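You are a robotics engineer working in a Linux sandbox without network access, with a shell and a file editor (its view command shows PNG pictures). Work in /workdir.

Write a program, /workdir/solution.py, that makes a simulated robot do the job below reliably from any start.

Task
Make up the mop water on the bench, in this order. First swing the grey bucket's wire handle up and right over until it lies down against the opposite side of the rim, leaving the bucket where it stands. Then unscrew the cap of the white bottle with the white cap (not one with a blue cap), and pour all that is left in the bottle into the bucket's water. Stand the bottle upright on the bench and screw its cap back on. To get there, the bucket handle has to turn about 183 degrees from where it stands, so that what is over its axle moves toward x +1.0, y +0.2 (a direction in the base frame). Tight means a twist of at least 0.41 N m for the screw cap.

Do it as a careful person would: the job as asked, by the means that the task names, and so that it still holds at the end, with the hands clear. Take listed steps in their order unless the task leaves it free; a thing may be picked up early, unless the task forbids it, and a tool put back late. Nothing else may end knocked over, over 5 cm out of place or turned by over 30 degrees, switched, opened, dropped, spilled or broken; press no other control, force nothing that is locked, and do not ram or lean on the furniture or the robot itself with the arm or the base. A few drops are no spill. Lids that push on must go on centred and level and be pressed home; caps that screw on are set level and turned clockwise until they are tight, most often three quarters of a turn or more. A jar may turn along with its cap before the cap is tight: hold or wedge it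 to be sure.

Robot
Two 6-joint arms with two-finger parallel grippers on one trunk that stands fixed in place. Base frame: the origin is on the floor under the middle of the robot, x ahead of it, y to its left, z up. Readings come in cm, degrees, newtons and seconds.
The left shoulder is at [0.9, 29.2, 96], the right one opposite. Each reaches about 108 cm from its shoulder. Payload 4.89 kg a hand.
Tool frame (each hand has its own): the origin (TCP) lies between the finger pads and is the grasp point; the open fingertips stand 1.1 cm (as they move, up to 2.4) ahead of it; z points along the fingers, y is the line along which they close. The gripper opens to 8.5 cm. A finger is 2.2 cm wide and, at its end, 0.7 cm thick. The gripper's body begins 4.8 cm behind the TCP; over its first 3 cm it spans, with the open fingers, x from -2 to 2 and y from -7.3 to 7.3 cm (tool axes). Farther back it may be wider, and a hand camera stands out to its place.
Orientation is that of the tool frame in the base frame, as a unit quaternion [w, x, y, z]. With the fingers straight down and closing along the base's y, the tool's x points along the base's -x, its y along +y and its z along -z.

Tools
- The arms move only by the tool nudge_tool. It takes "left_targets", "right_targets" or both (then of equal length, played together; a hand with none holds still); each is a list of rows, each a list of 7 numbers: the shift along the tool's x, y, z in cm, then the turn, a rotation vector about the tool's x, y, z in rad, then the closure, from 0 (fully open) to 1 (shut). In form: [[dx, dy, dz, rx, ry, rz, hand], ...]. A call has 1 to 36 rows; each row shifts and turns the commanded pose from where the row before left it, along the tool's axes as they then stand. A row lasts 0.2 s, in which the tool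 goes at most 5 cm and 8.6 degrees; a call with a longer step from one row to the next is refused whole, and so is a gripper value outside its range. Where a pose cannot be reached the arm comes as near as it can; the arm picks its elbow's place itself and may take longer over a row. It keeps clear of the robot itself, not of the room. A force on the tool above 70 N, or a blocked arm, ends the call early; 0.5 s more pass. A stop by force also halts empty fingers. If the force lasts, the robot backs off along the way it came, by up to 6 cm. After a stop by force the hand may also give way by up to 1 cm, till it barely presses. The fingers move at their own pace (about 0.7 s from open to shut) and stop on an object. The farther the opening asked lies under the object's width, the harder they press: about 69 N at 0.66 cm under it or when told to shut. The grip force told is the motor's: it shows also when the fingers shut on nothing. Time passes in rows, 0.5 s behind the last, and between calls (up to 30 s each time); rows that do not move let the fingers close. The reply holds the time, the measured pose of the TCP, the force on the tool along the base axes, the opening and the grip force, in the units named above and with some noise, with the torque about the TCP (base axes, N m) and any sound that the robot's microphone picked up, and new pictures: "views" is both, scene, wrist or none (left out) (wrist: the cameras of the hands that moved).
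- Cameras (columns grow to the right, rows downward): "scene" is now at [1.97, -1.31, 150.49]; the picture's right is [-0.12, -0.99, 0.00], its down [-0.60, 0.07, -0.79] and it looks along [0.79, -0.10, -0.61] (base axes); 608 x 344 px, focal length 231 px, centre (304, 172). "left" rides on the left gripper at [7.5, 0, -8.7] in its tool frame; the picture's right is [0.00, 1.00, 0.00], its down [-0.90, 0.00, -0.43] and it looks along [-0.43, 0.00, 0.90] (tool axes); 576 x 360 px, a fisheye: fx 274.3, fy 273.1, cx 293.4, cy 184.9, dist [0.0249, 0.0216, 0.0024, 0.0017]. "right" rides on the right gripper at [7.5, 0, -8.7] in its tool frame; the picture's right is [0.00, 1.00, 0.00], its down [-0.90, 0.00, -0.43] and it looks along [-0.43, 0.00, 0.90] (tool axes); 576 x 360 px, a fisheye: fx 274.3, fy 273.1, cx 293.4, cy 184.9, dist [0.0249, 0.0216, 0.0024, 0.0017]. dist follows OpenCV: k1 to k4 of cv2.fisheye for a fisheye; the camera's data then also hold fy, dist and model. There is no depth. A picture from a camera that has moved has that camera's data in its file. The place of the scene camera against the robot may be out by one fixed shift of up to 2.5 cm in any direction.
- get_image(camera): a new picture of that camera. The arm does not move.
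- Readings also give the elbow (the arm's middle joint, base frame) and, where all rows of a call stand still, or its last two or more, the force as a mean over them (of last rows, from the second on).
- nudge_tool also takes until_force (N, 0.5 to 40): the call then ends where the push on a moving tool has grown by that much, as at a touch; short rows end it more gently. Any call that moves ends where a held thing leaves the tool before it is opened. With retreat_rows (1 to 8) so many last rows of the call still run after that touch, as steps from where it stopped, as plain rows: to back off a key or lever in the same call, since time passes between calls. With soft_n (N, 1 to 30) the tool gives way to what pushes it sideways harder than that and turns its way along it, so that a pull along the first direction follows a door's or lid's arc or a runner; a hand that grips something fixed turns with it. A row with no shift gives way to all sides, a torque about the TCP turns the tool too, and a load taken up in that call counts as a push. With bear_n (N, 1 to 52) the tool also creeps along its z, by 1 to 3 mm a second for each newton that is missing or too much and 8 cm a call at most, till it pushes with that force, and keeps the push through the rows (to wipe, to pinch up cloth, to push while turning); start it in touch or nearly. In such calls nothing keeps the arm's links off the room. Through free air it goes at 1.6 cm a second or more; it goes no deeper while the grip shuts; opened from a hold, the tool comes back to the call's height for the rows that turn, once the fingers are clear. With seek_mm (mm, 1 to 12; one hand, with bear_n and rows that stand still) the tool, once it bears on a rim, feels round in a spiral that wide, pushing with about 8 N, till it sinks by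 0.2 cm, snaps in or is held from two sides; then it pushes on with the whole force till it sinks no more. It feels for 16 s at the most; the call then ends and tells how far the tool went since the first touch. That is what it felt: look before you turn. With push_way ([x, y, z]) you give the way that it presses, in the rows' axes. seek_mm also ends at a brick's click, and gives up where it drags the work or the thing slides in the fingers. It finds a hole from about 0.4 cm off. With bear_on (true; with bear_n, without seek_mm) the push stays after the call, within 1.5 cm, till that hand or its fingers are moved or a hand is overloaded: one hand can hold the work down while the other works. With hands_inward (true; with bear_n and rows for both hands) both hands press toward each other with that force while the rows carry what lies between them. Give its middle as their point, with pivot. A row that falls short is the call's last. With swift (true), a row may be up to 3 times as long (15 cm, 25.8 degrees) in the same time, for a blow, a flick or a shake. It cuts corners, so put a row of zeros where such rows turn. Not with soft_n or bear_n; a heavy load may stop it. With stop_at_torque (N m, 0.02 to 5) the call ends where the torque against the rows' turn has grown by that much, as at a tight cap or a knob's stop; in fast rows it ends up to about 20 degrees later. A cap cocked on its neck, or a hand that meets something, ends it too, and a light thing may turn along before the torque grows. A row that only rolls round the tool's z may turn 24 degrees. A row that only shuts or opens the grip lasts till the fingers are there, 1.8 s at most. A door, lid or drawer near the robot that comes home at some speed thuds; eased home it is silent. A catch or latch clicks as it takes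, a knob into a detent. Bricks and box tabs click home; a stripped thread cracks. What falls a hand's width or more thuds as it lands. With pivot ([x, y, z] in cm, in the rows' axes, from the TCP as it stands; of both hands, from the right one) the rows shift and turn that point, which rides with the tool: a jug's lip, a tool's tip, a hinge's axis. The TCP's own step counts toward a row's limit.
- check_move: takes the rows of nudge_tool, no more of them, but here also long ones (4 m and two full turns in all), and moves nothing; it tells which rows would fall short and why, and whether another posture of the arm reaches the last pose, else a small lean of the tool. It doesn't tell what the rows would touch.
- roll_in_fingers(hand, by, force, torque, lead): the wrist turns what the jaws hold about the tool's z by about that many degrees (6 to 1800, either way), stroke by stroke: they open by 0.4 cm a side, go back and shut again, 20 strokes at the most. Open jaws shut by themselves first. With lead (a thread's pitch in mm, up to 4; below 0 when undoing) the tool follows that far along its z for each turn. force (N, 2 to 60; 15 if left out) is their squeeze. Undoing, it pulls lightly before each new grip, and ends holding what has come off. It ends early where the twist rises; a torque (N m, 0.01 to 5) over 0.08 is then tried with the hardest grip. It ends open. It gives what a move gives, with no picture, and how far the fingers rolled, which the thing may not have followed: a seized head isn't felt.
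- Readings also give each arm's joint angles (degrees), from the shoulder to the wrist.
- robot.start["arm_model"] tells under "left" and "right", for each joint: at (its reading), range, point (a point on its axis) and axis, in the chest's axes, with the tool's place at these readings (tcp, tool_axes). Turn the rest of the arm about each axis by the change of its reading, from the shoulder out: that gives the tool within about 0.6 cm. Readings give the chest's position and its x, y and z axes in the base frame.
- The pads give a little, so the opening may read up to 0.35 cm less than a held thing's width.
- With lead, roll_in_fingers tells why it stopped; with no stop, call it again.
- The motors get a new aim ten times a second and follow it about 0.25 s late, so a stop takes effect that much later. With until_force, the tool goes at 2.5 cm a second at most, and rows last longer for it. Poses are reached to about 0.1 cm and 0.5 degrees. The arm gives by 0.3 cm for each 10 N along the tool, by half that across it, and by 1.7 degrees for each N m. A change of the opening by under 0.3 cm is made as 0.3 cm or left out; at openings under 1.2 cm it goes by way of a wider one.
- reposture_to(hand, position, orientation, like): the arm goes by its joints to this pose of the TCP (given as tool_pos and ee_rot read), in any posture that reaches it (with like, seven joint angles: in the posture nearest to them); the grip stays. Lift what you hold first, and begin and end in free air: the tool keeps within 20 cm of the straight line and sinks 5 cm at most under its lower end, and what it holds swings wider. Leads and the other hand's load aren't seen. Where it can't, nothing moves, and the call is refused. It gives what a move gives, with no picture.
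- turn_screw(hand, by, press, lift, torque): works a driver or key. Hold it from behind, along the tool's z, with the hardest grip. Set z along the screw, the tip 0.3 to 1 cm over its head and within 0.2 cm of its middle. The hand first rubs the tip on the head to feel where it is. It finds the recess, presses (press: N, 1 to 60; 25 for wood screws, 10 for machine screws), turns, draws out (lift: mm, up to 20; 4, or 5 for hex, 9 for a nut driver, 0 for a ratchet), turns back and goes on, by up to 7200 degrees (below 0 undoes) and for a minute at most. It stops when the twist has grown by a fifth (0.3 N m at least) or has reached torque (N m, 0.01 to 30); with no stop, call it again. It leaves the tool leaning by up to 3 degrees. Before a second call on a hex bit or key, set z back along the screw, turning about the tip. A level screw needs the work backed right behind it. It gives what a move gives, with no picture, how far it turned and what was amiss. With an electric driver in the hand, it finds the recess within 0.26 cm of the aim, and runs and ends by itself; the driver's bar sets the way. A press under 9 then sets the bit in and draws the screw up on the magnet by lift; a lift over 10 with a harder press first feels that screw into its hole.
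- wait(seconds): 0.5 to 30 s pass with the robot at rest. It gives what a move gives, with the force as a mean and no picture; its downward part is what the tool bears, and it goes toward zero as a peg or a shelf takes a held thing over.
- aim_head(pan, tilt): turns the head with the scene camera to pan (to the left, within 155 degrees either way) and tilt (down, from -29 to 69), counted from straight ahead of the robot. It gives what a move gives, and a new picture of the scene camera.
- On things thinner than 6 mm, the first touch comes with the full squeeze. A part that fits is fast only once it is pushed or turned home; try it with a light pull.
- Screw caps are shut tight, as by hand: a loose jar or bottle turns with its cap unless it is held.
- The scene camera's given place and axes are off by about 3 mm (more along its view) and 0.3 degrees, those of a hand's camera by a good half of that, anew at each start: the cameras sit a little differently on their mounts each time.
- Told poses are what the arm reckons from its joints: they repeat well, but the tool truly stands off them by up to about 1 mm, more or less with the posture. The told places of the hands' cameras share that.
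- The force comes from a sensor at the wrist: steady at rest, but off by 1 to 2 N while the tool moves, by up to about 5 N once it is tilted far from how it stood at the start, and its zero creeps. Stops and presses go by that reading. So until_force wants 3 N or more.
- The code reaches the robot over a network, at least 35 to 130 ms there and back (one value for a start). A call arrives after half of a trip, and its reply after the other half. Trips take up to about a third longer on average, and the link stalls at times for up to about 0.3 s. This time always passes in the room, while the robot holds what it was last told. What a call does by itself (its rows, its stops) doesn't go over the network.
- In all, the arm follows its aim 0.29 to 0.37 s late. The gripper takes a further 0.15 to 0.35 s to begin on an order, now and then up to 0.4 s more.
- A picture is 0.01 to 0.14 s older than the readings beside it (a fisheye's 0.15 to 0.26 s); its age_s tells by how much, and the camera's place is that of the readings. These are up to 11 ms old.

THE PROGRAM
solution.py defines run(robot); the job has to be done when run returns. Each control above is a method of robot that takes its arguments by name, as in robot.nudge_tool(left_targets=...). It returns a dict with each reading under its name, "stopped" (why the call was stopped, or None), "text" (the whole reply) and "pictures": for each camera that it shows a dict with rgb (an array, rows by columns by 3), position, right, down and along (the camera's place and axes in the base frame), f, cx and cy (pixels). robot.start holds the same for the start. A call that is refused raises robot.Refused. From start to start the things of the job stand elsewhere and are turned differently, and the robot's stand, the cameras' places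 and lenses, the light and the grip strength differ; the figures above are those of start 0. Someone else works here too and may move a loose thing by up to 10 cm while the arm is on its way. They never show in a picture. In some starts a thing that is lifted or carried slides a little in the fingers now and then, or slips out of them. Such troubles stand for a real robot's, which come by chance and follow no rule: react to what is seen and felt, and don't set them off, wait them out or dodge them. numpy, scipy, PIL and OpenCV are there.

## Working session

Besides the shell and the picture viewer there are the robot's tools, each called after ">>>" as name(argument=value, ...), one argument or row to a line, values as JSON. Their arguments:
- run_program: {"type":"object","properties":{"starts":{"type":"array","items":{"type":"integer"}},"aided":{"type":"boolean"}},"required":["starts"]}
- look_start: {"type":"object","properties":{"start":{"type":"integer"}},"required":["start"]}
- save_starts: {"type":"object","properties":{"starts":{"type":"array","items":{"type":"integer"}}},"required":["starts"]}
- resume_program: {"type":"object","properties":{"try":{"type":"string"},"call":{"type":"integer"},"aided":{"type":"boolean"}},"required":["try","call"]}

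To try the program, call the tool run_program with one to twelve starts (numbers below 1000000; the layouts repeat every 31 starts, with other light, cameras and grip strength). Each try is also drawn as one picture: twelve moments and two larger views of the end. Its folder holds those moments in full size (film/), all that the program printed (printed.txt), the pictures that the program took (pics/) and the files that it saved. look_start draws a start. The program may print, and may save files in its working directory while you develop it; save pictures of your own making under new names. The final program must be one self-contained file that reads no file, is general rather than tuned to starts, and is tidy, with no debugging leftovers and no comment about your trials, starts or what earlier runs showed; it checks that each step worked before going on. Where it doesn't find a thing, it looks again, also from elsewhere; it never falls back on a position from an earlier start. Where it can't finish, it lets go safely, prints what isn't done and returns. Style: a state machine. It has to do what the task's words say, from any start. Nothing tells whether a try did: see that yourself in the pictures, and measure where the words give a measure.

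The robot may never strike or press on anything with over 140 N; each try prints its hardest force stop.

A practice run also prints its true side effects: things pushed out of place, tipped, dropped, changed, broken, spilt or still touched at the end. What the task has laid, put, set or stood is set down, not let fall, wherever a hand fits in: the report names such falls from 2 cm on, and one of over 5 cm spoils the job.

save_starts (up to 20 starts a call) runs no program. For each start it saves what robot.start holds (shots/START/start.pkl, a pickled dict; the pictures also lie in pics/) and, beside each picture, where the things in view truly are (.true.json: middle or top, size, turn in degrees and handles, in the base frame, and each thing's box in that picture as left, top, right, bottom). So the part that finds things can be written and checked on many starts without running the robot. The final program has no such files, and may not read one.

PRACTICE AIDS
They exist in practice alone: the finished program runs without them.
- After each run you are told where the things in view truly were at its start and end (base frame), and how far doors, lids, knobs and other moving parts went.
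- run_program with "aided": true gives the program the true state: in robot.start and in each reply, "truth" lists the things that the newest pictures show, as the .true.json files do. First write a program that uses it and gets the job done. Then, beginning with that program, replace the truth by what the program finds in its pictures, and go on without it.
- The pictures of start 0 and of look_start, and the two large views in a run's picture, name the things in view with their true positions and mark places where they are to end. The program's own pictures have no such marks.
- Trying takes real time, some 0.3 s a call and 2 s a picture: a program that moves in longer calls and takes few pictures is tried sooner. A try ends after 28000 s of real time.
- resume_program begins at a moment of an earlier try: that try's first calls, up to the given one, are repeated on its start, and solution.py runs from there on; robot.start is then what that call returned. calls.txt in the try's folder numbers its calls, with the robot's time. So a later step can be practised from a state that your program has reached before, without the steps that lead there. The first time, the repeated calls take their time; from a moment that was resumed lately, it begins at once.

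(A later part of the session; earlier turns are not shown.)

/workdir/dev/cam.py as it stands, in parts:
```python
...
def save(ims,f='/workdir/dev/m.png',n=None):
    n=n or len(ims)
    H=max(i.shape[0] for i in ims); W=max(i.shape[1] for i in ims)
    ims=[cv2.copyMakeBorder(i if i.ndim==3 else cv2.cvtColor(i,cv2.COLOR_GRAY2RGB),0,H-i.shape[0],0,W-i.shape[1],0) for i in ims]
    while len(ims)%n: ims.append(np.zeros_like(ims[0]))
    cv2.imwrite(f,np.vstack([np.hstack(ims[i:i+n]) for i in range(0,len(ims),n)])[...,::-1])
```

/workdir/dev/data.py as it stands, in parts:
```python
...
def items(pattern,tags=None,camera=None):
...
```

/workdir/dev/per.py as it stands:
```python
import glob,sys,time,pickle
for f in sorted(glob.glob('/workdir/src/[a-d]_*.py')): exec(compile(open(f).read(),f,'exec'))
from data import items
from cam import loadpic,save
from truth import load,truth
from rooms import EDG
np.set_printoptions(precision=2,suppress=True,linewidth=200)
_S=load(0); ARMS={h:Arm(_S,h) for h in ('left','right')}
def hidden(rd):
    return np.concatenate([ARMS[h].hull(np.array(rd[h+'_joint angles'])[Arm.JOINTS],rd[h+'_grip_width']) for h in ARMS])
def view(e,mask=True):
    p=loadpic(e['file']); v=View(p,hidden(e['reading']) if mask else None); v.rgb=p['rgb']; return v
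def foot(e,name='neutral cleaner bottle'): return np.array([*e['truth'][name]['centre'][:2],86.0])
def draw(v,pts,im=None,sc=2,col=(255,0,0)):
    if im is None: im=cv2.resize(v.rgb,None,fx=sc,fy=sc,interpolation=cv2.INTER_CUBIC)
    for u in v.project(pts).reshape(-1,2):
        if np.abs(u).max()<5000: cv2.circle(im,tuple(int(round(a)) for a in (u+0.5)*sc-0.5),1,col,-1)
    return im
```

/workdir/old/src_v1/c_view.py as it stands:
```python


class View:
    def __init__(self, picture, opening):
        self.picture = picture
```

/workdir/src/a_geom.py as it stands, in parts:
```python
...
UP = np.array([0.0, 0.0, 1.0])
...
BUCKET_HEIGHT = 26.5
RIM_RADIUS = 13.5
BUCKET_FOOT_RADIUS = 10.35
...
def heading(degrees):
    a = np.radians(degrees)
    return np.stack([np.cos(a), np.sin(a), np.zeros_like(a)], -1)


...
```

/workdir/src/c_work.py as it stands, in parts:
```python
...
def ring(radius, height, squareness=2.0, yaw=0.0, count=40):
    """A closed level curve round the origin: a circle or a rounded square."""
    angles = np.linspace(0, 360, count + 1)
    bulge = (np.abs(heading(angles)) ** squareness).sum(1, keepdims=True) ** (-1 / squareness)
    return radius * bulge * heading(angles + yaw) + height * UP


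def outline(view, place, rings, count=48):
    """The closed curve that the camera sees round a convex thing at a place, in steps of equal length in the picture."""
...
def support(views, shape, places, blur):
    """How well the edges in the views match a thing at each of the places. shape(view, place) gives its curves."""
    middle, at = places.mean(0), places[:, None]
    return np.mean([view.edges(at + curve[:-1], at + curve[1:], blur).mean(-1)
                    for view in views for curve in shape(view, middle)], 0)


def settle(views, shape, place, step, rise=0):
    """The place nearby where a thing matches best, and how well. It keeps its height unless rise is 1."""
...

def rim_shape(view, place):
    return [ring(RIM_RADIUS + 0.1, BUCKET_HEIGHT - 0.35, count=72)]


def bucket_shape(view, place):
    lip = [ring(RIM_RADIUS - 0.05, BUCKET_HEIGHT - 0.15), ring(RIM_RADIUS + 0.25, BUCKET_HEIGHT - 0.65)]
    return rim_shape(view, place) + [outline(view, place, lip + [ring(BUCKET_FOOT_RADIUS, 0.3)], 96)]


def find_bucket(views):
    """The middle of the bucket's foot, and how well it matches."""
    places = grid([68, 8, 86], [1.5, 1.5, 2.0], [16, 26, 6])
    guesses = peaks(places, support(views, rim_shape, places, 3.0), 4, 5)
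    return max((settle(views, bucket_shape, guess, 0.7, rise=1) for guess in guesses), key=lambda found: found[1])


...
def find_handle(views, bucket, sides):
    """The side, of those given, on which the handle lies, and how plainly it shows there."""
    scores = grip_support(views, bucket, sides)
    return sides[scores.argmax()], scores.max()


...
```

```bash
cd /workdir && python3 - <<'E'
s=open('src/c_work.py').read()
a=s.index("def rim_shape"); b=s.index("def find_bucket")
s=s[:a]+'''def rim_shape(view, place):
    return [ring(RIM_RADIUS, BUCKET_HEIGHT - 0.3, count=72)]


def bucket_shape(view, place):
    lip = [ring(RIM_RADIUS - 0.05, BUCKET_HEIGHT - 0.15), ring(RIM_RADIUS + 0.25, BUCKET_HEIGHT - 0.65)]
    return [ring(RIM_RADIUS - 0.2, BUCKET_HEIGHT - 0.1, count=72), outline(view, place, lip, 72),
            outline(view, place, lip + [ring(BUCKET_FOOT_RADIUS, 0.3)], 96)]


'''+s[b:]
open('src/c_work.py','w').write(s)
E
cd dev && cat > v4.py <<'E'
from v3 import *
for r,tb,sv,pre,post in D:
    e=items(r,['survey'])[1]; ts=e['truth']['bucket']['yaw']-90
    b0,s0=find_bucket(sv); b1,s1=settle(sv+[pre,pre],bucket_shape,b0,0.4,1); sp=support([pre],bucket_shape,b1[None],0.7)[0]
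    sides=ts+np.arange(-12,12.1,0.5); a,s=find_handle([pre],b1,sides); a2,s2=find_handle([post],b1,sides+180)
    w=find_handle([pre,post],b1,ts+np.r_[60:120:2,240:300:2])[1]
    chk=[view(x) for x in items(r,['check'])]
    print(f"{r:12s} {b1-tb} {s0:.2f} {s1:.2f} pre {sp:.2f} | side {a-ts:5.1f} {s:.2f} post {a2-ts-180:5.1f} {s2:.2f} wrong {w:.2f} check {find_handle(chk,b1,sides+180)[1]:.2f} {find_handle(chk,b1,sides)[1]:.2f}")
E
python3 v4.py
```

```text
014_start2   [-0.17 -0.26  0.06] 0.59 0.56 pre 0.59 | side   0.5 1.95 post  -1.0 1.10 wrong 0.60 check 0.59 0.00
014_start8   [ 0.19 -0.   -0.02] 0.62 0.55 pre 0.49 | side   0.5 1.50 post   3.5 0.76 wrong 0.11 check 1.68 0.00
015_start0   [-0.11 -0.25 -0.21] 0.62 0.56 pre 0.51 | side   0.0 1.74 post   1.5 0.47 wrong 0.10 check 0.19 0.29
015_start1   [ 0.17 -0.27 -0.1 ] 0.59 0.59 pre 0.60 | side   1.0 1.61 post  -0.5 1.74 wrong 0.58 check 1.65 0.00
015_start15  [ 0.06 -0.1  -0.03] 0.57 0.51 pre 0.48 | side   2.0 1.06 post  -3.0 1.98 wrong 0.44 check 1.24 -0.13
015_start16  [-0.39 -0.14  0.27] 0.63 0.55 pre 0.51 | side   1.5 1.91 post  12.0 -0.12 wrong 0.48 check 0.43 0.56
015_start25  [-0.24 -0.17 -0.07] 0.62 0.56 pre 0.51 | side  -1.0 2.02 post  -0.5 0.56 wrong 0.94 check 0.20 0.25
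016_start0   [-0.14 -0.28 -0.26] 0.61 0.56 pre 0.51 | side   4.5 1.73 post   1.0 0.30 wrong 0.12 check 0.22 0.29
016_start15  [ 0.16 -0.2   0.06] 0.57 0.51 pre 0.47 | side   2.0 1.04 post  -2.0 2.19 wrong 0.52 check 1.89 0.00
016_start8   [0.03 0.18 0.02] 0.63 0.54 pre 0.46 | side   1.0 1.52 post   2.5 0.93 wrong 0.04 check 1.58 0.00
017_start11  [ 0.02 -0.17  0.22] 0.58 0.56 pre 0.61 | side  -2.5 1.80 post  10.5 1.05 wrong 0.41 check 1.71 0.00
017_start13  [-0.06 -0.36 -0.17] 0.59 0.58 pre 0.58 | side   3.0 1.96 post   1.0 0.16 wrong 0.24 check 0.14 0.26
017_start20  [-0.25 -0.19  0.07] 0.63 0.57 pre 0.51 | side   1.0 1.15 post   0.5 1.30 wrong 0.14 check 2.05 0.00
017_start22  [ 0.09 -0.1  -0.  ] 0.59 0.55 pre 0.51 | side  -0.5 1.48 post   1.0 1.60 wrong 0.33 check 2.16 0.00
017_start25  [ 0.05 -0.18  0.02] 0.61 0.55 pre 0.51 | side   0.0 1.71 post  -4.5 0.43 wrong 0.51 check 0.24 0.29
017_start27  [ 0.02 -0.29  0.  ] 0.61 0.55 pre 0.51 | side  -1.0 1.30 post   2.0 0.86 wrong 0.17 check 2.02 0.00
017_start29  [ 0.03 -0.31 -0.05] 0.59 0.59 pre 0.60 | side   1.0 1.94 post  -2.0 1.52 wrong 0.33 check 2.16 0.00
017_start3   [-0.19 -0.13  0.11] 0.64 0.57 pre 0.52 | side   1.0 1.66 post  -0.5 1.35 wrong 0.19 check 2.24 0.00
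017_start36  [-0.07 -0.12 -0.02] 0.59 0.60 pre 0.62 | side   1.5 1.77 post  -1.0 1.80 wrong 0.41 check 1.97 0.00
017_start46  [-0.03  0.33 -0.75] 0.55 0.48 pre 0.44 | side  -9.0 0.23 post  -2.5 1.55 wrong 0.24 check 1.78 0.00
017_start47  [ 0.11 -0.13 -0.2 ] 0.61 0.55 pre 0.49 | side   0.5 1.68 post   1.5 0.25 wrong 0.25 check 0.51 0.59
017_start9   [-0.19 -0.48  0.05] 0.57 0.57 pre 0.60 | side   0.0 1.94 post  11.5 0.99 wrong 0.54 check 1.23 0.00
```

```bash
cd /workdir/dev && cat > v5.py <<'E'
from v3 import *
ims=[]
for r,tb,sv,pre,post in D:
    if r in ('017_start46','015_start16','016_start0','017_start13','017_start47','017_start25'):
        ts=items(r,['survey'])[1]['truth']['bucket']['yaw']-90
        b1=settle(sv+[pre,pre],bucket_shape,find_bucket(sv)[0],0.4,1)[0]
        v,sd=(pre,ts) if '46' in r else (post,ts+180)
        o=heading(sd); ax=np.cross(UP,o); mid=b1+14.55*o+23.74*UP
        v.rgb=(v.rgb*(0.55+0.45*v.free[...,None])).astype(np.uint8)
        im=draw(v,np.concatenate([c+b1 for c in bucket_shape(v,b1)]),sc=1.15)
        draw(v,mid+np.linspace(-4.6,4.6,13)[:,None]*ax,im,1.15,(0,255,0)); ims.append(im)
save(ims,n=3)
E
python3 v5.py
```

```text
(no output)
```

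View /workdir/dev/m.png

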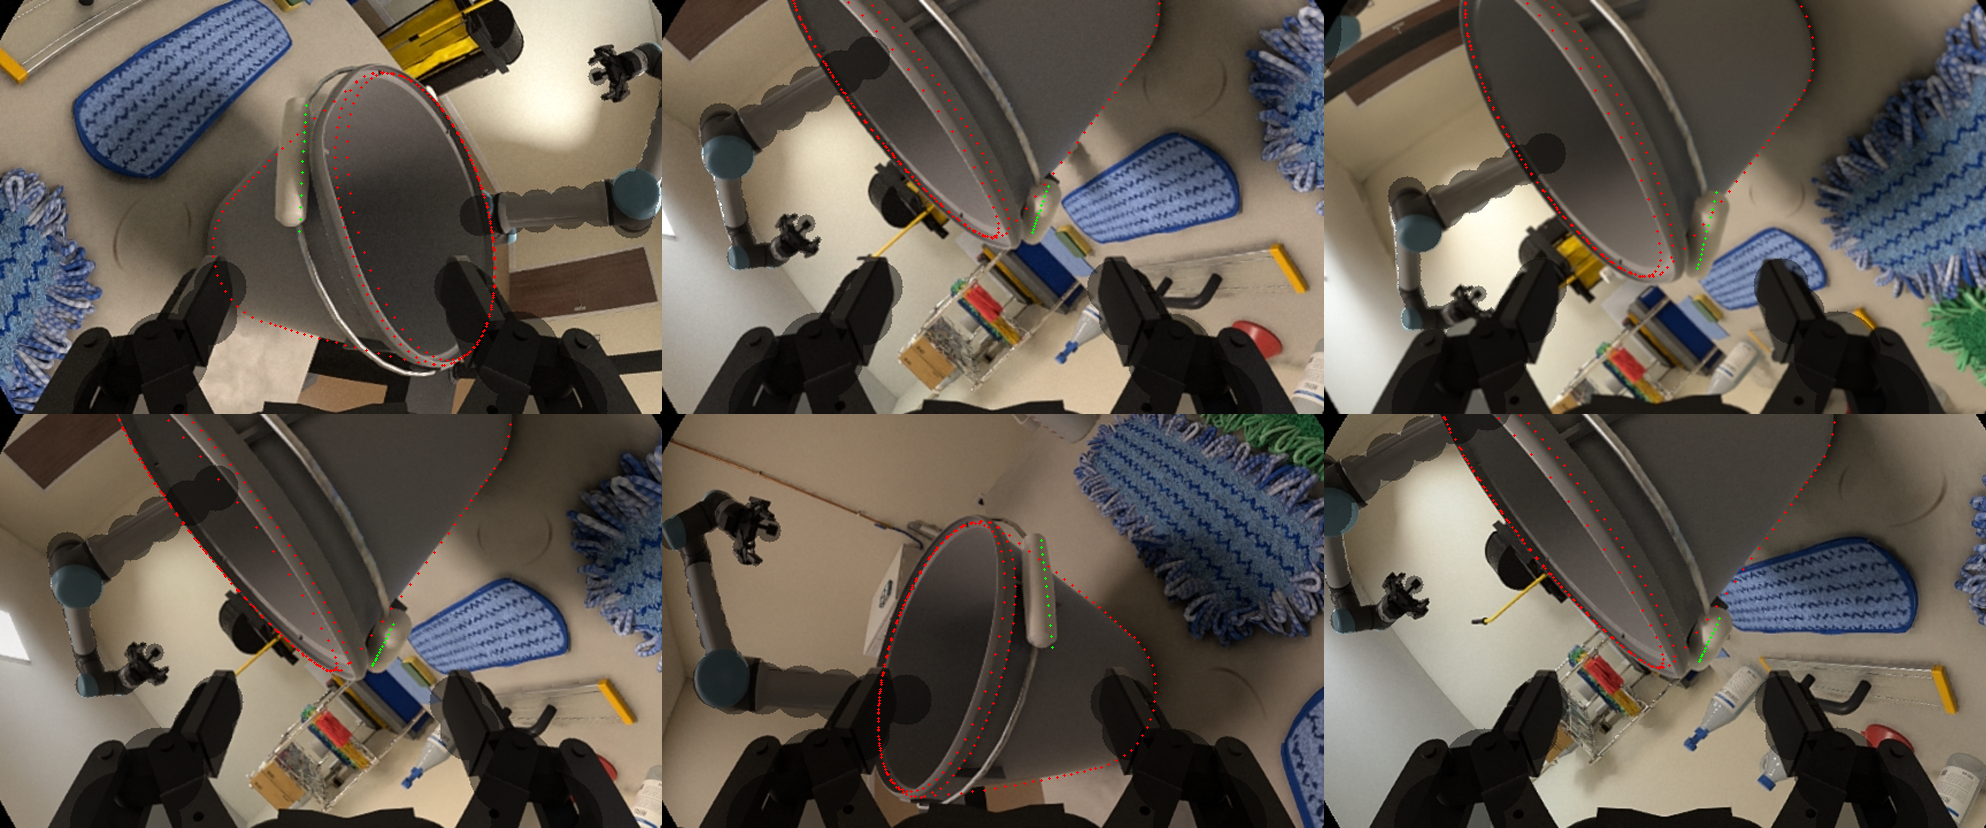

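```bash
cd /workdir; ls; ls src dev runs; wc -l src/*; cat src/a_geom.py
```

```text
__pycache__
dev
old
pics
runs
shots
solution.py
src
start0
dev:
a1.py
build.sh
c1.py
c2.py
cam.py
cat.py
data.py
e1.py
e2.py
e3.py
e4.py
e5.py
e6.py
e7.py
e8.py
edges.json
edges.py
harness.py
k1.py
k2.py
k3.py
k4.py
lay.py
m.png
mont.py
p1.py
p2.py
p3.py
p4.py
p5.py
p6.py
p7.py
p8.py
per.py
rooms.py
show.sh
summ.py
t1.py
truth.py
v1.py
v2.py
v3.py
v4.py
v5.py
xlib.py

runs:
003_start1
004_start1
005_start1
006_start1
007_start1
008_start1
009_start1
010_start1
011_start2
011_start8
012_start8
013_start2
013_start8
014_start2
014_start8
015_start0
015_start1
015_start15
015_start16
015_start22
015_start25
016_start0
016_start15
016_start22
016_start8
017_start11
017_start13
017_start20
017_start22
017_start25
017_start27
017_start29
017_start3
017_start36
017_start46
017_start47
017_start9

src:
a_geom.py
b_motion.py
c_view.py
c_work.py
d_plans.py
e_job.py
  236 src/a_geom.py
  155 src/b_motion.py
   55 src/c_view.py
  142 src/c_work.py
  167 src/d_plans.py
  209 src/e_job.py
  964 total
from itertools import product

import cv2
import numpy as np
from scipy.spatial.transform import Rotation

UP = np.array([0.0, 0.0, 1.0])
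AHEAD = np.array([1.0, 0.0, 0.0])

# The gripper (cm).
FULL_OPENING = 8.5
HALF_FINGER = 1.1
CAMERA_PLACE = np.array([7.5, 0.0, -8.7])

# The things of the job (cm).
BUCKET_HEIGHT = 26.5
RIM_RADIUS = 13.5
BUCKET_FOOT_RADIUS = 10.35
AXLE_UNDER_RIM = 2.0
HANDLE_RADIUS = 14.55
HANDLE_REST = -3.0
GRIP_RADIUS = 0.85
GRIP_LENGTH = 9.2
BOTTLE_WIDTH = 6.8
BOTTLE_PROFILE = [(3.4, 0.4), (3.4, 17.4), (2.8, 18.55), (1.17, 19.25)]
NECK_WIDTH = 2.24
MOUTH_HEIGHT = 21.2
CAP_TOP = 21.5
CAP_RADIUS = 1.7
CAP_HEIGHT = 1.8


def unit(v):
    v = np.asarray(v, float)
    return v / np.linalg.norm(v, axis=-1, keepdims=True)


def heading(degrees):
    a = np.radians(degrees)
    return np.stack([np.cos(a), np.sin(a), np.zeros_like(a)], -1)


def bearing(v):
    return np.degrees(np.arctan2(v[..., 1], v[..., 0]))


def wrap(degrees, period=360.0):
    return (degrees + period / 2) % period - period / 2


def turn(axis, degrees):
    return Rotation.from_rotvec(unit(axis) * np.radians(degrees)).as_matrix()


def rotation_vector(R):
    return Rotation.from_matrix(R).as_rotvec()


def axes(z, x):
    """Tool axes with z as given and x as near to the given one as can be."""
    z = unit(z)
    x = unit(x - z * np.dot(x, z))
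    return np.column_stack([x, np.cross(z, x), z])


def pose(p, R):
    T = np.eye(4)
    T[:3, :3], T[:3, 3] = R, p
    return T


def shifted(T, d):
    return pose(T[:3, 3] + d, T[:3, :3])


def backed(T, distance):
    return shifted(T, -distance * T[:3, 2])


def between(T0, T1, step=2.0, angle=5.0):
    """Poses on the straight way from T0 (left out) to T1."""
    d = T1[:3, 3] - T0[:3, 3]
    v = rotation_vector(T0[:3, :3].T @ T1[:3, :3])
    n = max(1, int(np.ceil(max(np.linalg.norm(d) / step, np.degrees(np.linalg.norm(v)) / angle) - 1e-6)))
    s = np.arange(1, n + 1)[:, None] / n
    out = np.tile(np.eye(4), (n, 1, 1))
    out[:, :3, :3] = T0[:3, :3] @ Rotation.from_rotvec(s * v).as_matrix()
    out[:, :3, 3] = T0[:3, 3] + s * d
    return out


def through(corners, step=2.0, angle=5.0):
    return np.concatenate([between(a, b, step, angle) for a, b in zip(corners, corners[1:])])


def fingertip(opening):
    """How far the fingertips stand ahead of the TCP at an opening."""
    return 1.1 + 0.93 * (np.sqrt(5.7 ** 2 - (opening / 2 - 0.5) ** 2) - 4.29)


class Arm:
    """Closed-form kinematics of one arm and a hull of spheres round it."""

    JOINTS = [0, 1, 3, 4, 5, 6]

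    def __init__(self, start, hand):
        model = start["arm_model"][hand]
        point = np.array(model["point"]) + start["chest position"]
        normal = np.array(model["axis"][1])
        flat = lambda v: np.linalg.norm(v - normal * (v @ normal))
        self.side = np.sign(model["axis"][0][2])
        self.base = point[0]
        self.upper = flat(point[3] - point[0])
        self.fore = flat(point[4] - point[3])
        self.offset = abs((point[5] - point[0]) @ normal)
        along = np.array(model["tool_axes"][2])
        reach = np.array(model["tcp"]) + start["chest position"] - point[5]
        self.hand = reach @ along
        self.wrist = np.linalg.norm(reach - along * self.hand)
        self.low, self.high = np.array(model["range"])[self.JOINTS].T

    def _links(self, q):
        q1, q2, q3, q4, q5, q6 = np.radians(np.moveaxis(q, -1, 0))[..., None]
        out = np.cos(q1) * AHEAD + self.side * np.sin(q1) * np.array([0, 1, 0])
        inward = self.side * np.cross(UP, out)
        pitch = q2 + q3 - q4
        elbow = self.base + self.upper * (np.sin(q2) * out + np.cos(q2) * UP)
        fore = elbow + self.fore * (np.sin(q2 + q3) * out + np.cos(q2 + q3) * UP)
        link = np.cos(pitch) * out - np.sin(pitch) * UP
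        wrist = fore + self.offset * inward + self.wrist * link
        z = np.cos(q5) * inward - np.sin(q5) * (np.sin(pitch) * out + np.cos(pitch) * UP)
        x = self.side * np.sin(q6) * np.cross(link, z) - np.cos(q6) * link
        T = np.zeros(q.shape[:-1] + (4, 4))
        T[..., :3, :] = np.stack([x, np.cross(z, x), z, wrist + self.hand * z], -1)
        T[..., 3, 3] = 1
        return T, elbow, fore, wrist, inward, link

    def forward(self, q):
        return self._links(np.asarray(q, float))[0]

    def inverse(self, T, flip):
        """Joint angles for poses T, the wrist bent to the side flip (1 or -1); NaN out of reach."""
        x, z = T[..., :3, 0], T[..., :3, 2]
        w = T[..., :3, 3] - self.hand * z - self.base
        dot = lambda a, b: (a * b).sum(-1)
        with np.errstate(invalid="ignore", divide="ignore"):
            q1 = self.side * np.radians(bearing(w)) - np.arcsin(self.offset / np.hypot(w[..., 0], w[..., 1]))
            out = heading(np.degrees(self.side * q1))
            q5 = flip * np.arccos(np.clip(self.side * dot(np.cross(UP, out), z), -1, 1))
            pitch = np.arctan2(-flip * dot(z, out), -flip * z[..., 2])
            r = dot(w, out) - self.wrist * np.cos(pitch)
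            h = w[..., 2] + self.wrist * np.sin(pitch)
            q3 = np.arccos((r * r + h * h - self.upper ** 2 - self.fore ** 2) / (2 * self.upper * self.fore))
            q2 = np.arctan2(r, h) - np.arctan2(self.fore * np.sin(q3), self.upper + self.fore * np.cos(q3))
        link = np.cos(pitch)[..., None] * out - np.sin(pitch)[..., None] * UP
        q6 = np.arctan2(self.side * dot(x, np.cross(link, z)), -dot(x, link))
        q = np.degrees(np.stack([q1, q2, q3, q2 + q3 - pitch, q5, q6], -1))
        middle = (self.low + self.high) / 2
        return middle + wrap(q - middle)

    def ease(self, q):
        """Degrees by which a run of postures stays off the joints' ends and singular postures."""
        room = np.minimum(q - self.low, self.high - q).min(-1)
        room = np.minimum(room, np.minimum(q[..., 2] - 10, np.abs(q[..., 4]) - 12))
        room = np.nan_to_num(room, nan=-90.0).min(-1)
        jump = np.nan_to_num(np.abs(np.diff(q, axis=-2, prepend=q[..., :1, :]))).max((-1, -2))
        return np.where(jump > 40, -90.0, room)

    def hull(self, q, opening, fingers=True):
        """Spheres (x, y, z, radius) round the arm, the hand and its camera."""
        T, elbow, fore, wrist, inward, link = self._links(q)
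        z, shoulder = T[..., :3, 2], self.base + self.offset * inward
        bend = fore + self.offset * inward
        rods = [(shoulder, elbow + self.offset * inward, 6.5, 6), (elbow, elbow + 17 * inward, 6.8, 3),
                (elbow, fore, 4.8, 9), (fore - 3 * inward, bend, 4.8, 4), (bend - 3 * link, wrist, 4.8, 4),
                (wrist - 3 * z, wrist + 14.5 * z, 4.6, 5)]
        parts = []
        for a, b, radius, count in rods:
            centres = a[..., None, :] + np.linspace(0, 1, count)[:, None] * (b - a)[..., None, :]
            parts.append(np.concatenate([centres, np.full(centres.shape[:-1] + (1,), radius)], -1))
        half, tip = opening / 2, fingertip(opening)
        local = [(8.0, 0, -10.2, 3.3), (4.5, 0, -11.5, 2.5), (-3.5, 0, -10.5, 2.2)]
        for s in (-1, 1):
            local += [(0, s * 4.3, -8.2, 2.2), (0, s * (half + 1.4), tip - 6.5, 1.8), (0, s * (half + 1.2), tip - 4.4, 1.5)]
            if fingers:
                local += [(0, s * (half + 0.4), tip - d, 1.1) for d in (0.8, 2.4)]
        return np.concatenate(parts + [placed(T, np.array(local))], -2)

    def own_gap(self, spheres):
        """The least gap between the hand and the two long links of its own arm; the robot wants more for its fingers."""
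        links, hand = spheres[..., :18, None, :], spheres[..., None, 29:, :]
        gaps = np.linalg.norm(links[..., :3] - hand[..., :3], axis=-1) - links[..., 3] - hand[..., 3]
        gaps[..., :5] += 2.0
        gaps[..., 5:] -= 2.0
        return np.nan_to_num(gaps, nan=-90.0).min((-1, -2, -3))


def placed(T, spheres):
    """Spheres given in the tool's axes, in the base frame."""
    centres = np.einsum("...ij,kj->...ki", T[..., :3, :3], spheres[:, :3]) + T[..., None, :3, 3]
    return np.concatenate([centres, np.broadcast_to(spheres[:, 3:], centres.shape[:-1] + (1,))], -1)


class Room:
    """What has been seen so far, and the free space that it leaves."""

    def __init__(self):
        self.top = self.edge = self.bucket = self.bottle = None
        self.handle_side = self.bottle_yaw = None

    @property
    def axle(self):
        return self.bucket + (BUCKET_HEIGHT - AXLE_UNDER_RIM) * UP

    def clearance(self, spheres, bottle=True, others=None):
        """The least gap between runs of spheres and other spheres, the bench and what stands on it, as far as known."""
        p, radius = spheres[..., :3], spheres[..., 3]

        def corner(a, b):
            return np.hypot(np.maximum(a, 0), np.maximum(b, 0)) + np.minimum(np.maximum(a, b), 0)

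        def off(centre):
            return np.hypot(p[..., 0] - centre[0], p[..., 1] - centre[1])

        gaps = [np.full(radius.shape, 90.0)]
        if others is not None:
            gaps.append((np.linalg.norm(p[..., None, :] - others[:, :3], axis=-1) - others[:, 3]).min(-1))
        if self.bucket is not None:
            depth, height, r = p[..., 0] - self.edge, p[..., 2] - self.top, off(self.bucket)
            gaps += [corner(-depth, height), corner(-depth - 4, height + 6), corner(48 - depth, height - 90),
                     corner(r - RIM_RADIUS + 0.12 * (BUCKET_HEIGHT - height), height - BUCKET_HEIGHT),
                     np.hypot(r - RIM_RADIUS - 0.4, height - BUCKET_HEIGHT + 2.0) - 1.7]
        if bottle and self.bottle is not None:
            height, r = p[..., 2] - self.top, off(self.bottle)
            gaps += [corner(r - 4.3, height - CAP_TOP + 3), corner(r - CAP_RADIUS, height - CAP_TOP)]
        return np.nan_to_num(np.min(gaps, 0) - radius, nan=-90.0).min((-1, -2))
```

```bash
cd /workdir; cat src/b_motion.py src/c_view.py
```

```text
class Trouble(Exception):
    """A step cannot be carried out as planned."""


class Body:
    """The robot's two hands: their readings, their aims and collision-checked travel."""

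    OTHER = {"left": "right", "right": "left"}
    TRUNK = np.array([(-8, 0, z, 3.5) for z in range(84, 147, 5)] + [(-2, y, 152, 7) for y in (-5, 0, 5)]
                     + [(3, y, 70, 12) for y in range(-48, 49, 12)])

    def __init__(self, robot, room):
        self.robot, self.room, self.reading = robot, room, robot.start
        self.arm = {hand: Arm(robot.start, hand) for hand in self.OTHER}
        self.aim = {hand: self.pose(hand) for hand in self.OTHER}
        self.opening = {hand: FULL_OPENING for hand in self.OTHER}

    def pose(self, hand):
        w, *xyz = self.reading[hand + "_ee_rot"]
        return pose(self.reading[hand + "_tool_pos"], Rotation.from_quat([*xyz, w]).as_matrix())

    def joints(self, hand):
        return np.array(self.reading[hand + "_joint angles"])[Arm.JOINTS]

    def flip(self, hand):
        return np.sign(self.joints(hand)[4])

    def width(self, hand):
        return self.reading[hand + "_grip_width"]

    def force(self, hand):
        return np.array(self.reading[hand + "_force"])

    def torque(self, hand):
        return np.array(self.reading[hand + "_wrist_torque"])

    def picture(self, camera):
        return View(self.robot.get_image(camera=camera)["pictures"][camera], self.width(camera))

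    def rest(self, seconds):
        self.reading = self.robot.wait(seconds=seconds)

    def follow(self, hand, path, openings=None, **options):
        """Take the tool through poses, one row each. Tells why it stopped early, if it did."""
        openings = np.broadcast_to(self.opening[hand] if openings is None else openings, len(path))
        for first in range(0, len(path), 36):
            rows, T = [], self.aim[hand]
            for goal, opening in zip(path[first:first + 36], openings[first:]):
                step = np.linalg.inv(T) @ goal
                rows.append([*step[:3, 3].tolist(), *rotation_vector(step[:3, :3]).tolist(),
                             float(np.clip(1 - opening / FULL_OPENING, 0, 1))])
                T, self.opening[hand] = goal, opening
            self.reading = self.robot.nudge_tool(**{hand + "_targets": rows}, views="none", **options)
            stopped, now = self.reading["stopped"], self.pose(hand)
            miss = np.linalg.norm(now[:3, 3] - T[:3, 3])
            if not stopped and "bear_n" not in options:
                if miss > 1.5 or np.linalg.norm(rotation_vector(now[:3, :3].T @ T[:3, :3])) > 0.1:
                    stopped = "the pose is out of reach"
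                elif miss > 0.15 and np.linalg.norm(self.force(hand)) < 6:
                    T = pose(now[:3, 3], T[:3, :3])
            self.aim[hand] = now if stopped or "bear_n" in options else T
            if stopped:
                return stopped
        return None

    def move(self, hand, *corners, step=3.0, angle=7.0, **options):
        """Go straight from pose to pose. Tells why it stopped early, if it did."""
        return self.follow(hand, through([self.aim[hand], *corners], step, angle), **options)

    def go(self, hand, *corners, **options):
        """The same, where nothing should stop the hand."""
        stopped = self.move(hand, *corners, **options)
        if stopped:
            raise Trouble("the %s hand was stopped: %s" % (hand, stopped))

    def grip(self, hand, opening):
        self.follow(hand, [self.aim[hand]], opening)
        return self.width(hand)

    def roll(self, hand, **options):
        self.reading = self.robot.roll_in_fingers(hand=hand, **options)
        self.aim[hand] = self.pose(hand)
        self.opening[hand] = 0.0 if self.reading[hand + "_grip_force"] > 5 else self.width(hand)

    def rolled(self, hand, T, angle):
        """The pose T, turned about the tool's z till the last joint stands at an angle."""
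        arm = self.arm[hand]
        return pose(T[:3, 3], T[:3, :3] @ turn([0, 0, 1], arm.side * (angle - arm.inverse(T, self.flip(hand))[5])))

    def spin(self, hand, angle):
        """Turn the hand on the spot till its last joint stands at an angle."""
        angles = np.linspace(self.joints(hand)[5], angle, 4)[1:]
        self.go(hand, *(self.rolled(hand, self.aim[hand], a) for a in angles), angle=18)

    def hull(self, hand):
        return self.arm[hand].hull(self.joints(hand), self.width(hand))

    def gap(self, hand, q, opening=None, load=None, fingers=True, bottle=True, others=None):
        """The least room round an arm, with its load, over runs of postures."""
        arm = self.arm[hand]
        spheres = arm.hull(q, self.width(hand) if opening is None else opening, fingers)
        own = arm.own_gap(spheres)
        if load is not None:
            spheres = np.concatenate([spheres, placed(arm.forward(q), load)], -2)
        others = self.hull(self.OTHER[hand]) if others is None else others
        others = np.concatenate([others + np.outer(others[:, 3] > 4, [0, 0, 0, 1.5]), self.TRUNK])
        return np.minimum(own, self.room.clearance(spheres[..., 3:, :], bottle, others))

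    def margin(self, hand, paths, flip=None, **options):
        """How easily the hand can follow runs of poses: room in cm, with 3 degrees of the joints counted as 1."""
        q = self.arm[hand].inverse(paths, flip or self.flip(hand))
        return np.minimum(self.arm[hand].ease(q) / 3, self.gap(hand, q, **options))

    def travel(self, hand, goal, **options):
        """Go through free air to a pose: by the joints, over a posture in between where that is needed."""
        arm, q0 = self.arm[hand], self.joints(hand)
        q1 = arm.inverse(goal, self.flip(hand))
        if arm.ease(q1[None]) < 0:
            raise Trouble("the %s hand cannot reach a pose" % hand)
        wanted = min(4.0, self.gap(hand, np.array([q0, q1]), **options) - 0.5)
        s = np.linspace(0, 1, 15)[:, None]
        rng = np.random.default_rng(0)
        for spread in np.linspace(0, 45, 300):
            via = (q0 + q1) / 2 + rng.normal(size=6) * [1, 1, 1, 1, 1, 0] * spread
            q = np.concatenate([q0 + s * (via - q0), via + s[1:] * (q1 - via)])
            fine = arm.ease(q) > min(0, arm.ease(q0[None])) - 1 and (np.sign(q[:, 4]) == self.flip(hand)).all()
            if fine and self.gap(hand, q, **options) >= wanted:
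                break
        else:
            raise Trouble("the %s hand finds no free way" % hand)
        path = np.concatenate([self._stride(arm, q0, via), self._stride(arm, via, q1)])
        self.go(hand, *path[:-1], goal, step=4.9, angle=8.4)

    def bend_wrist(self, hand, flip):
        """Bend the wrist to the side flip, high above the bench, by a small move of that joint alone."""
        if self.flip(hand) == flip:
            return
        before, after = (np.array([-35, -10, 75, 30, 16 * side, 0.0]) for side in (-flip, flip))
        self.travel(hand, self.arm[hand].forward(before))
        goal = self.arm[hand].forward(after)
        *xyz, w = Rotation.from_matrix(goal[:3, :3]).as_quat().tolist()
        self.reading = self.robot.reposture_to(hand=hand, position=goal[:3, 3].tolist(), orientation=[w, *xyz],
                                               like=np.insert(after, 2, 0).tolist())
        self.aim[hand] = self.pose(hand)

    @staticmethod
    def _stride(arm, q0, q1):
        """Poses a row apart along a straight line of the joints."""
        T = arm.forward(q0 + np.linspace(0, 1, 21)[:, None] * (q1 - q0))
        shift = np.linalg.norm(np.diff(T[:, :3, 3], axis=0), axis=1).max()
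        spin = np.linalg.norm(rotation_vector(T[:-1, :3, :3].transpose(0, 2, 1) @ T[1:, :3, :3]), axis=1).max()
        count = int(np.ceil(20 * max(shift / 3.8, np.degrees(spin) / 7.0, 1e-3)))
        return arm.forward(q0 + np.linspace(0, 1, count + 1)[1:, None] * (q1 - q0))


class View:
    """A picture with its camera: brightness and edges at the places of points in the room."""

    def __init__(self, picture, hidden=None):
        self.eye = np.array(picture["position"], float)
        self.axes = np.array([picture["right"], picture["down"], picture["along"]], float).T
        self.focal = np.array([picture["f"], picture.get("fy", picture["f"])], float)
        self.centre = np.array([picture["cx"], picture["cy"]], float)
        self.dist = picture.get("dist")
        self.colour = cv2.GaussianBlur(np.log(np.asarray(picture["rgb"], np.float32) + 25), (0, 0), 0.8)
        self.free = np.ones(self.colour.shape[:2], np.float32)
        for *centre, radius in [] if hidden is None else hidden:
            sight = centre - self.eye
            if sight @ self.axes[:, 2] > radius:
                size = self.focal[0] * np.arcsin(radius / np.linalg.norm(sight))
                cv2.circle(self.free, self.project(np.array(centre)).astype(int).tolist(), int(size), 0, -1)
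        gx, gy = (cv2.Sobel(self.colour, cv2.CV_32F, *order, scale=1 / 8) for order in ((1, 0), (0, 1)))
        self.tensor = np.stack([(gx * gx - gy * gy).mean(2), 2 * (gx * gy).mean(2), (gx * gx + gy * gy).mean(2)], -1)
        self.fields = {}

    def project(self, points):
        d = (points - self.eye) @ self.axes
        if self.dist is None:
            return self.centre + self.focal * d[..., :2] / np.maximum(d[..., 2:], 1e-3)
        r = np.hypot(d[..., 0], d[..., 1]) + 1e-9
        angle = np.minimum(np.arctan2(r, d[..., 2]), 1.5)
        scale = angle * np.polyval([*self.dist[::-1], 1], angle * angle) / r
        return self.centre + self.focal * d[..., :2] * scale[..., None]

    @staticmethod
    def _read(image, pixels):
        flat = np.resize(pixels.astype(np.float32), (pixels.size // 2048 + 1, 1024, 2))
        values = cv2.remap(image, flat, None, cv2.INTER_LINEAR)
        return values.reshape(-1, *image.shape[2:])[:pixels.size // 2].reshape(pixels.shape[:-1] + image.shape[2:])

    def seen(self, points):
        """1 for the points that lie in the picture and not behind the robot."""
        return self._read(self.free, self.project(points))

    def whiteness(self, points):
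        """The logarithm of the weakest colour at points."""
        return self._read(self.colour.min(2), self.project(points))

    def edges(self, a, b, blur):
        """How well the picture's edges, spread by blur pixels, run along the strokes from a to b: -1 to 1."""
        if blur not in self.fields:
            strength = np.sqrt(self.tensor[..., 2:]) + 1e-6
            field = self.tensor[..., :2] / strength / (strength + 0.025) * self.free[..., None]
            self.fields[blur] = cv2.GaussianBlur(field, (0, 0), blur)
        a, b = self.project(a), self.project(b)
        x, y = np.moveaxis(b - a, -1, 0)
        field = self._read(self.fields[blur], (a + b) / 2)
        return (field[..., 0] * (y * y - x * x) - field[..., 1] * 2 * x * y) / (x * x + y * y + 1e-9)
```

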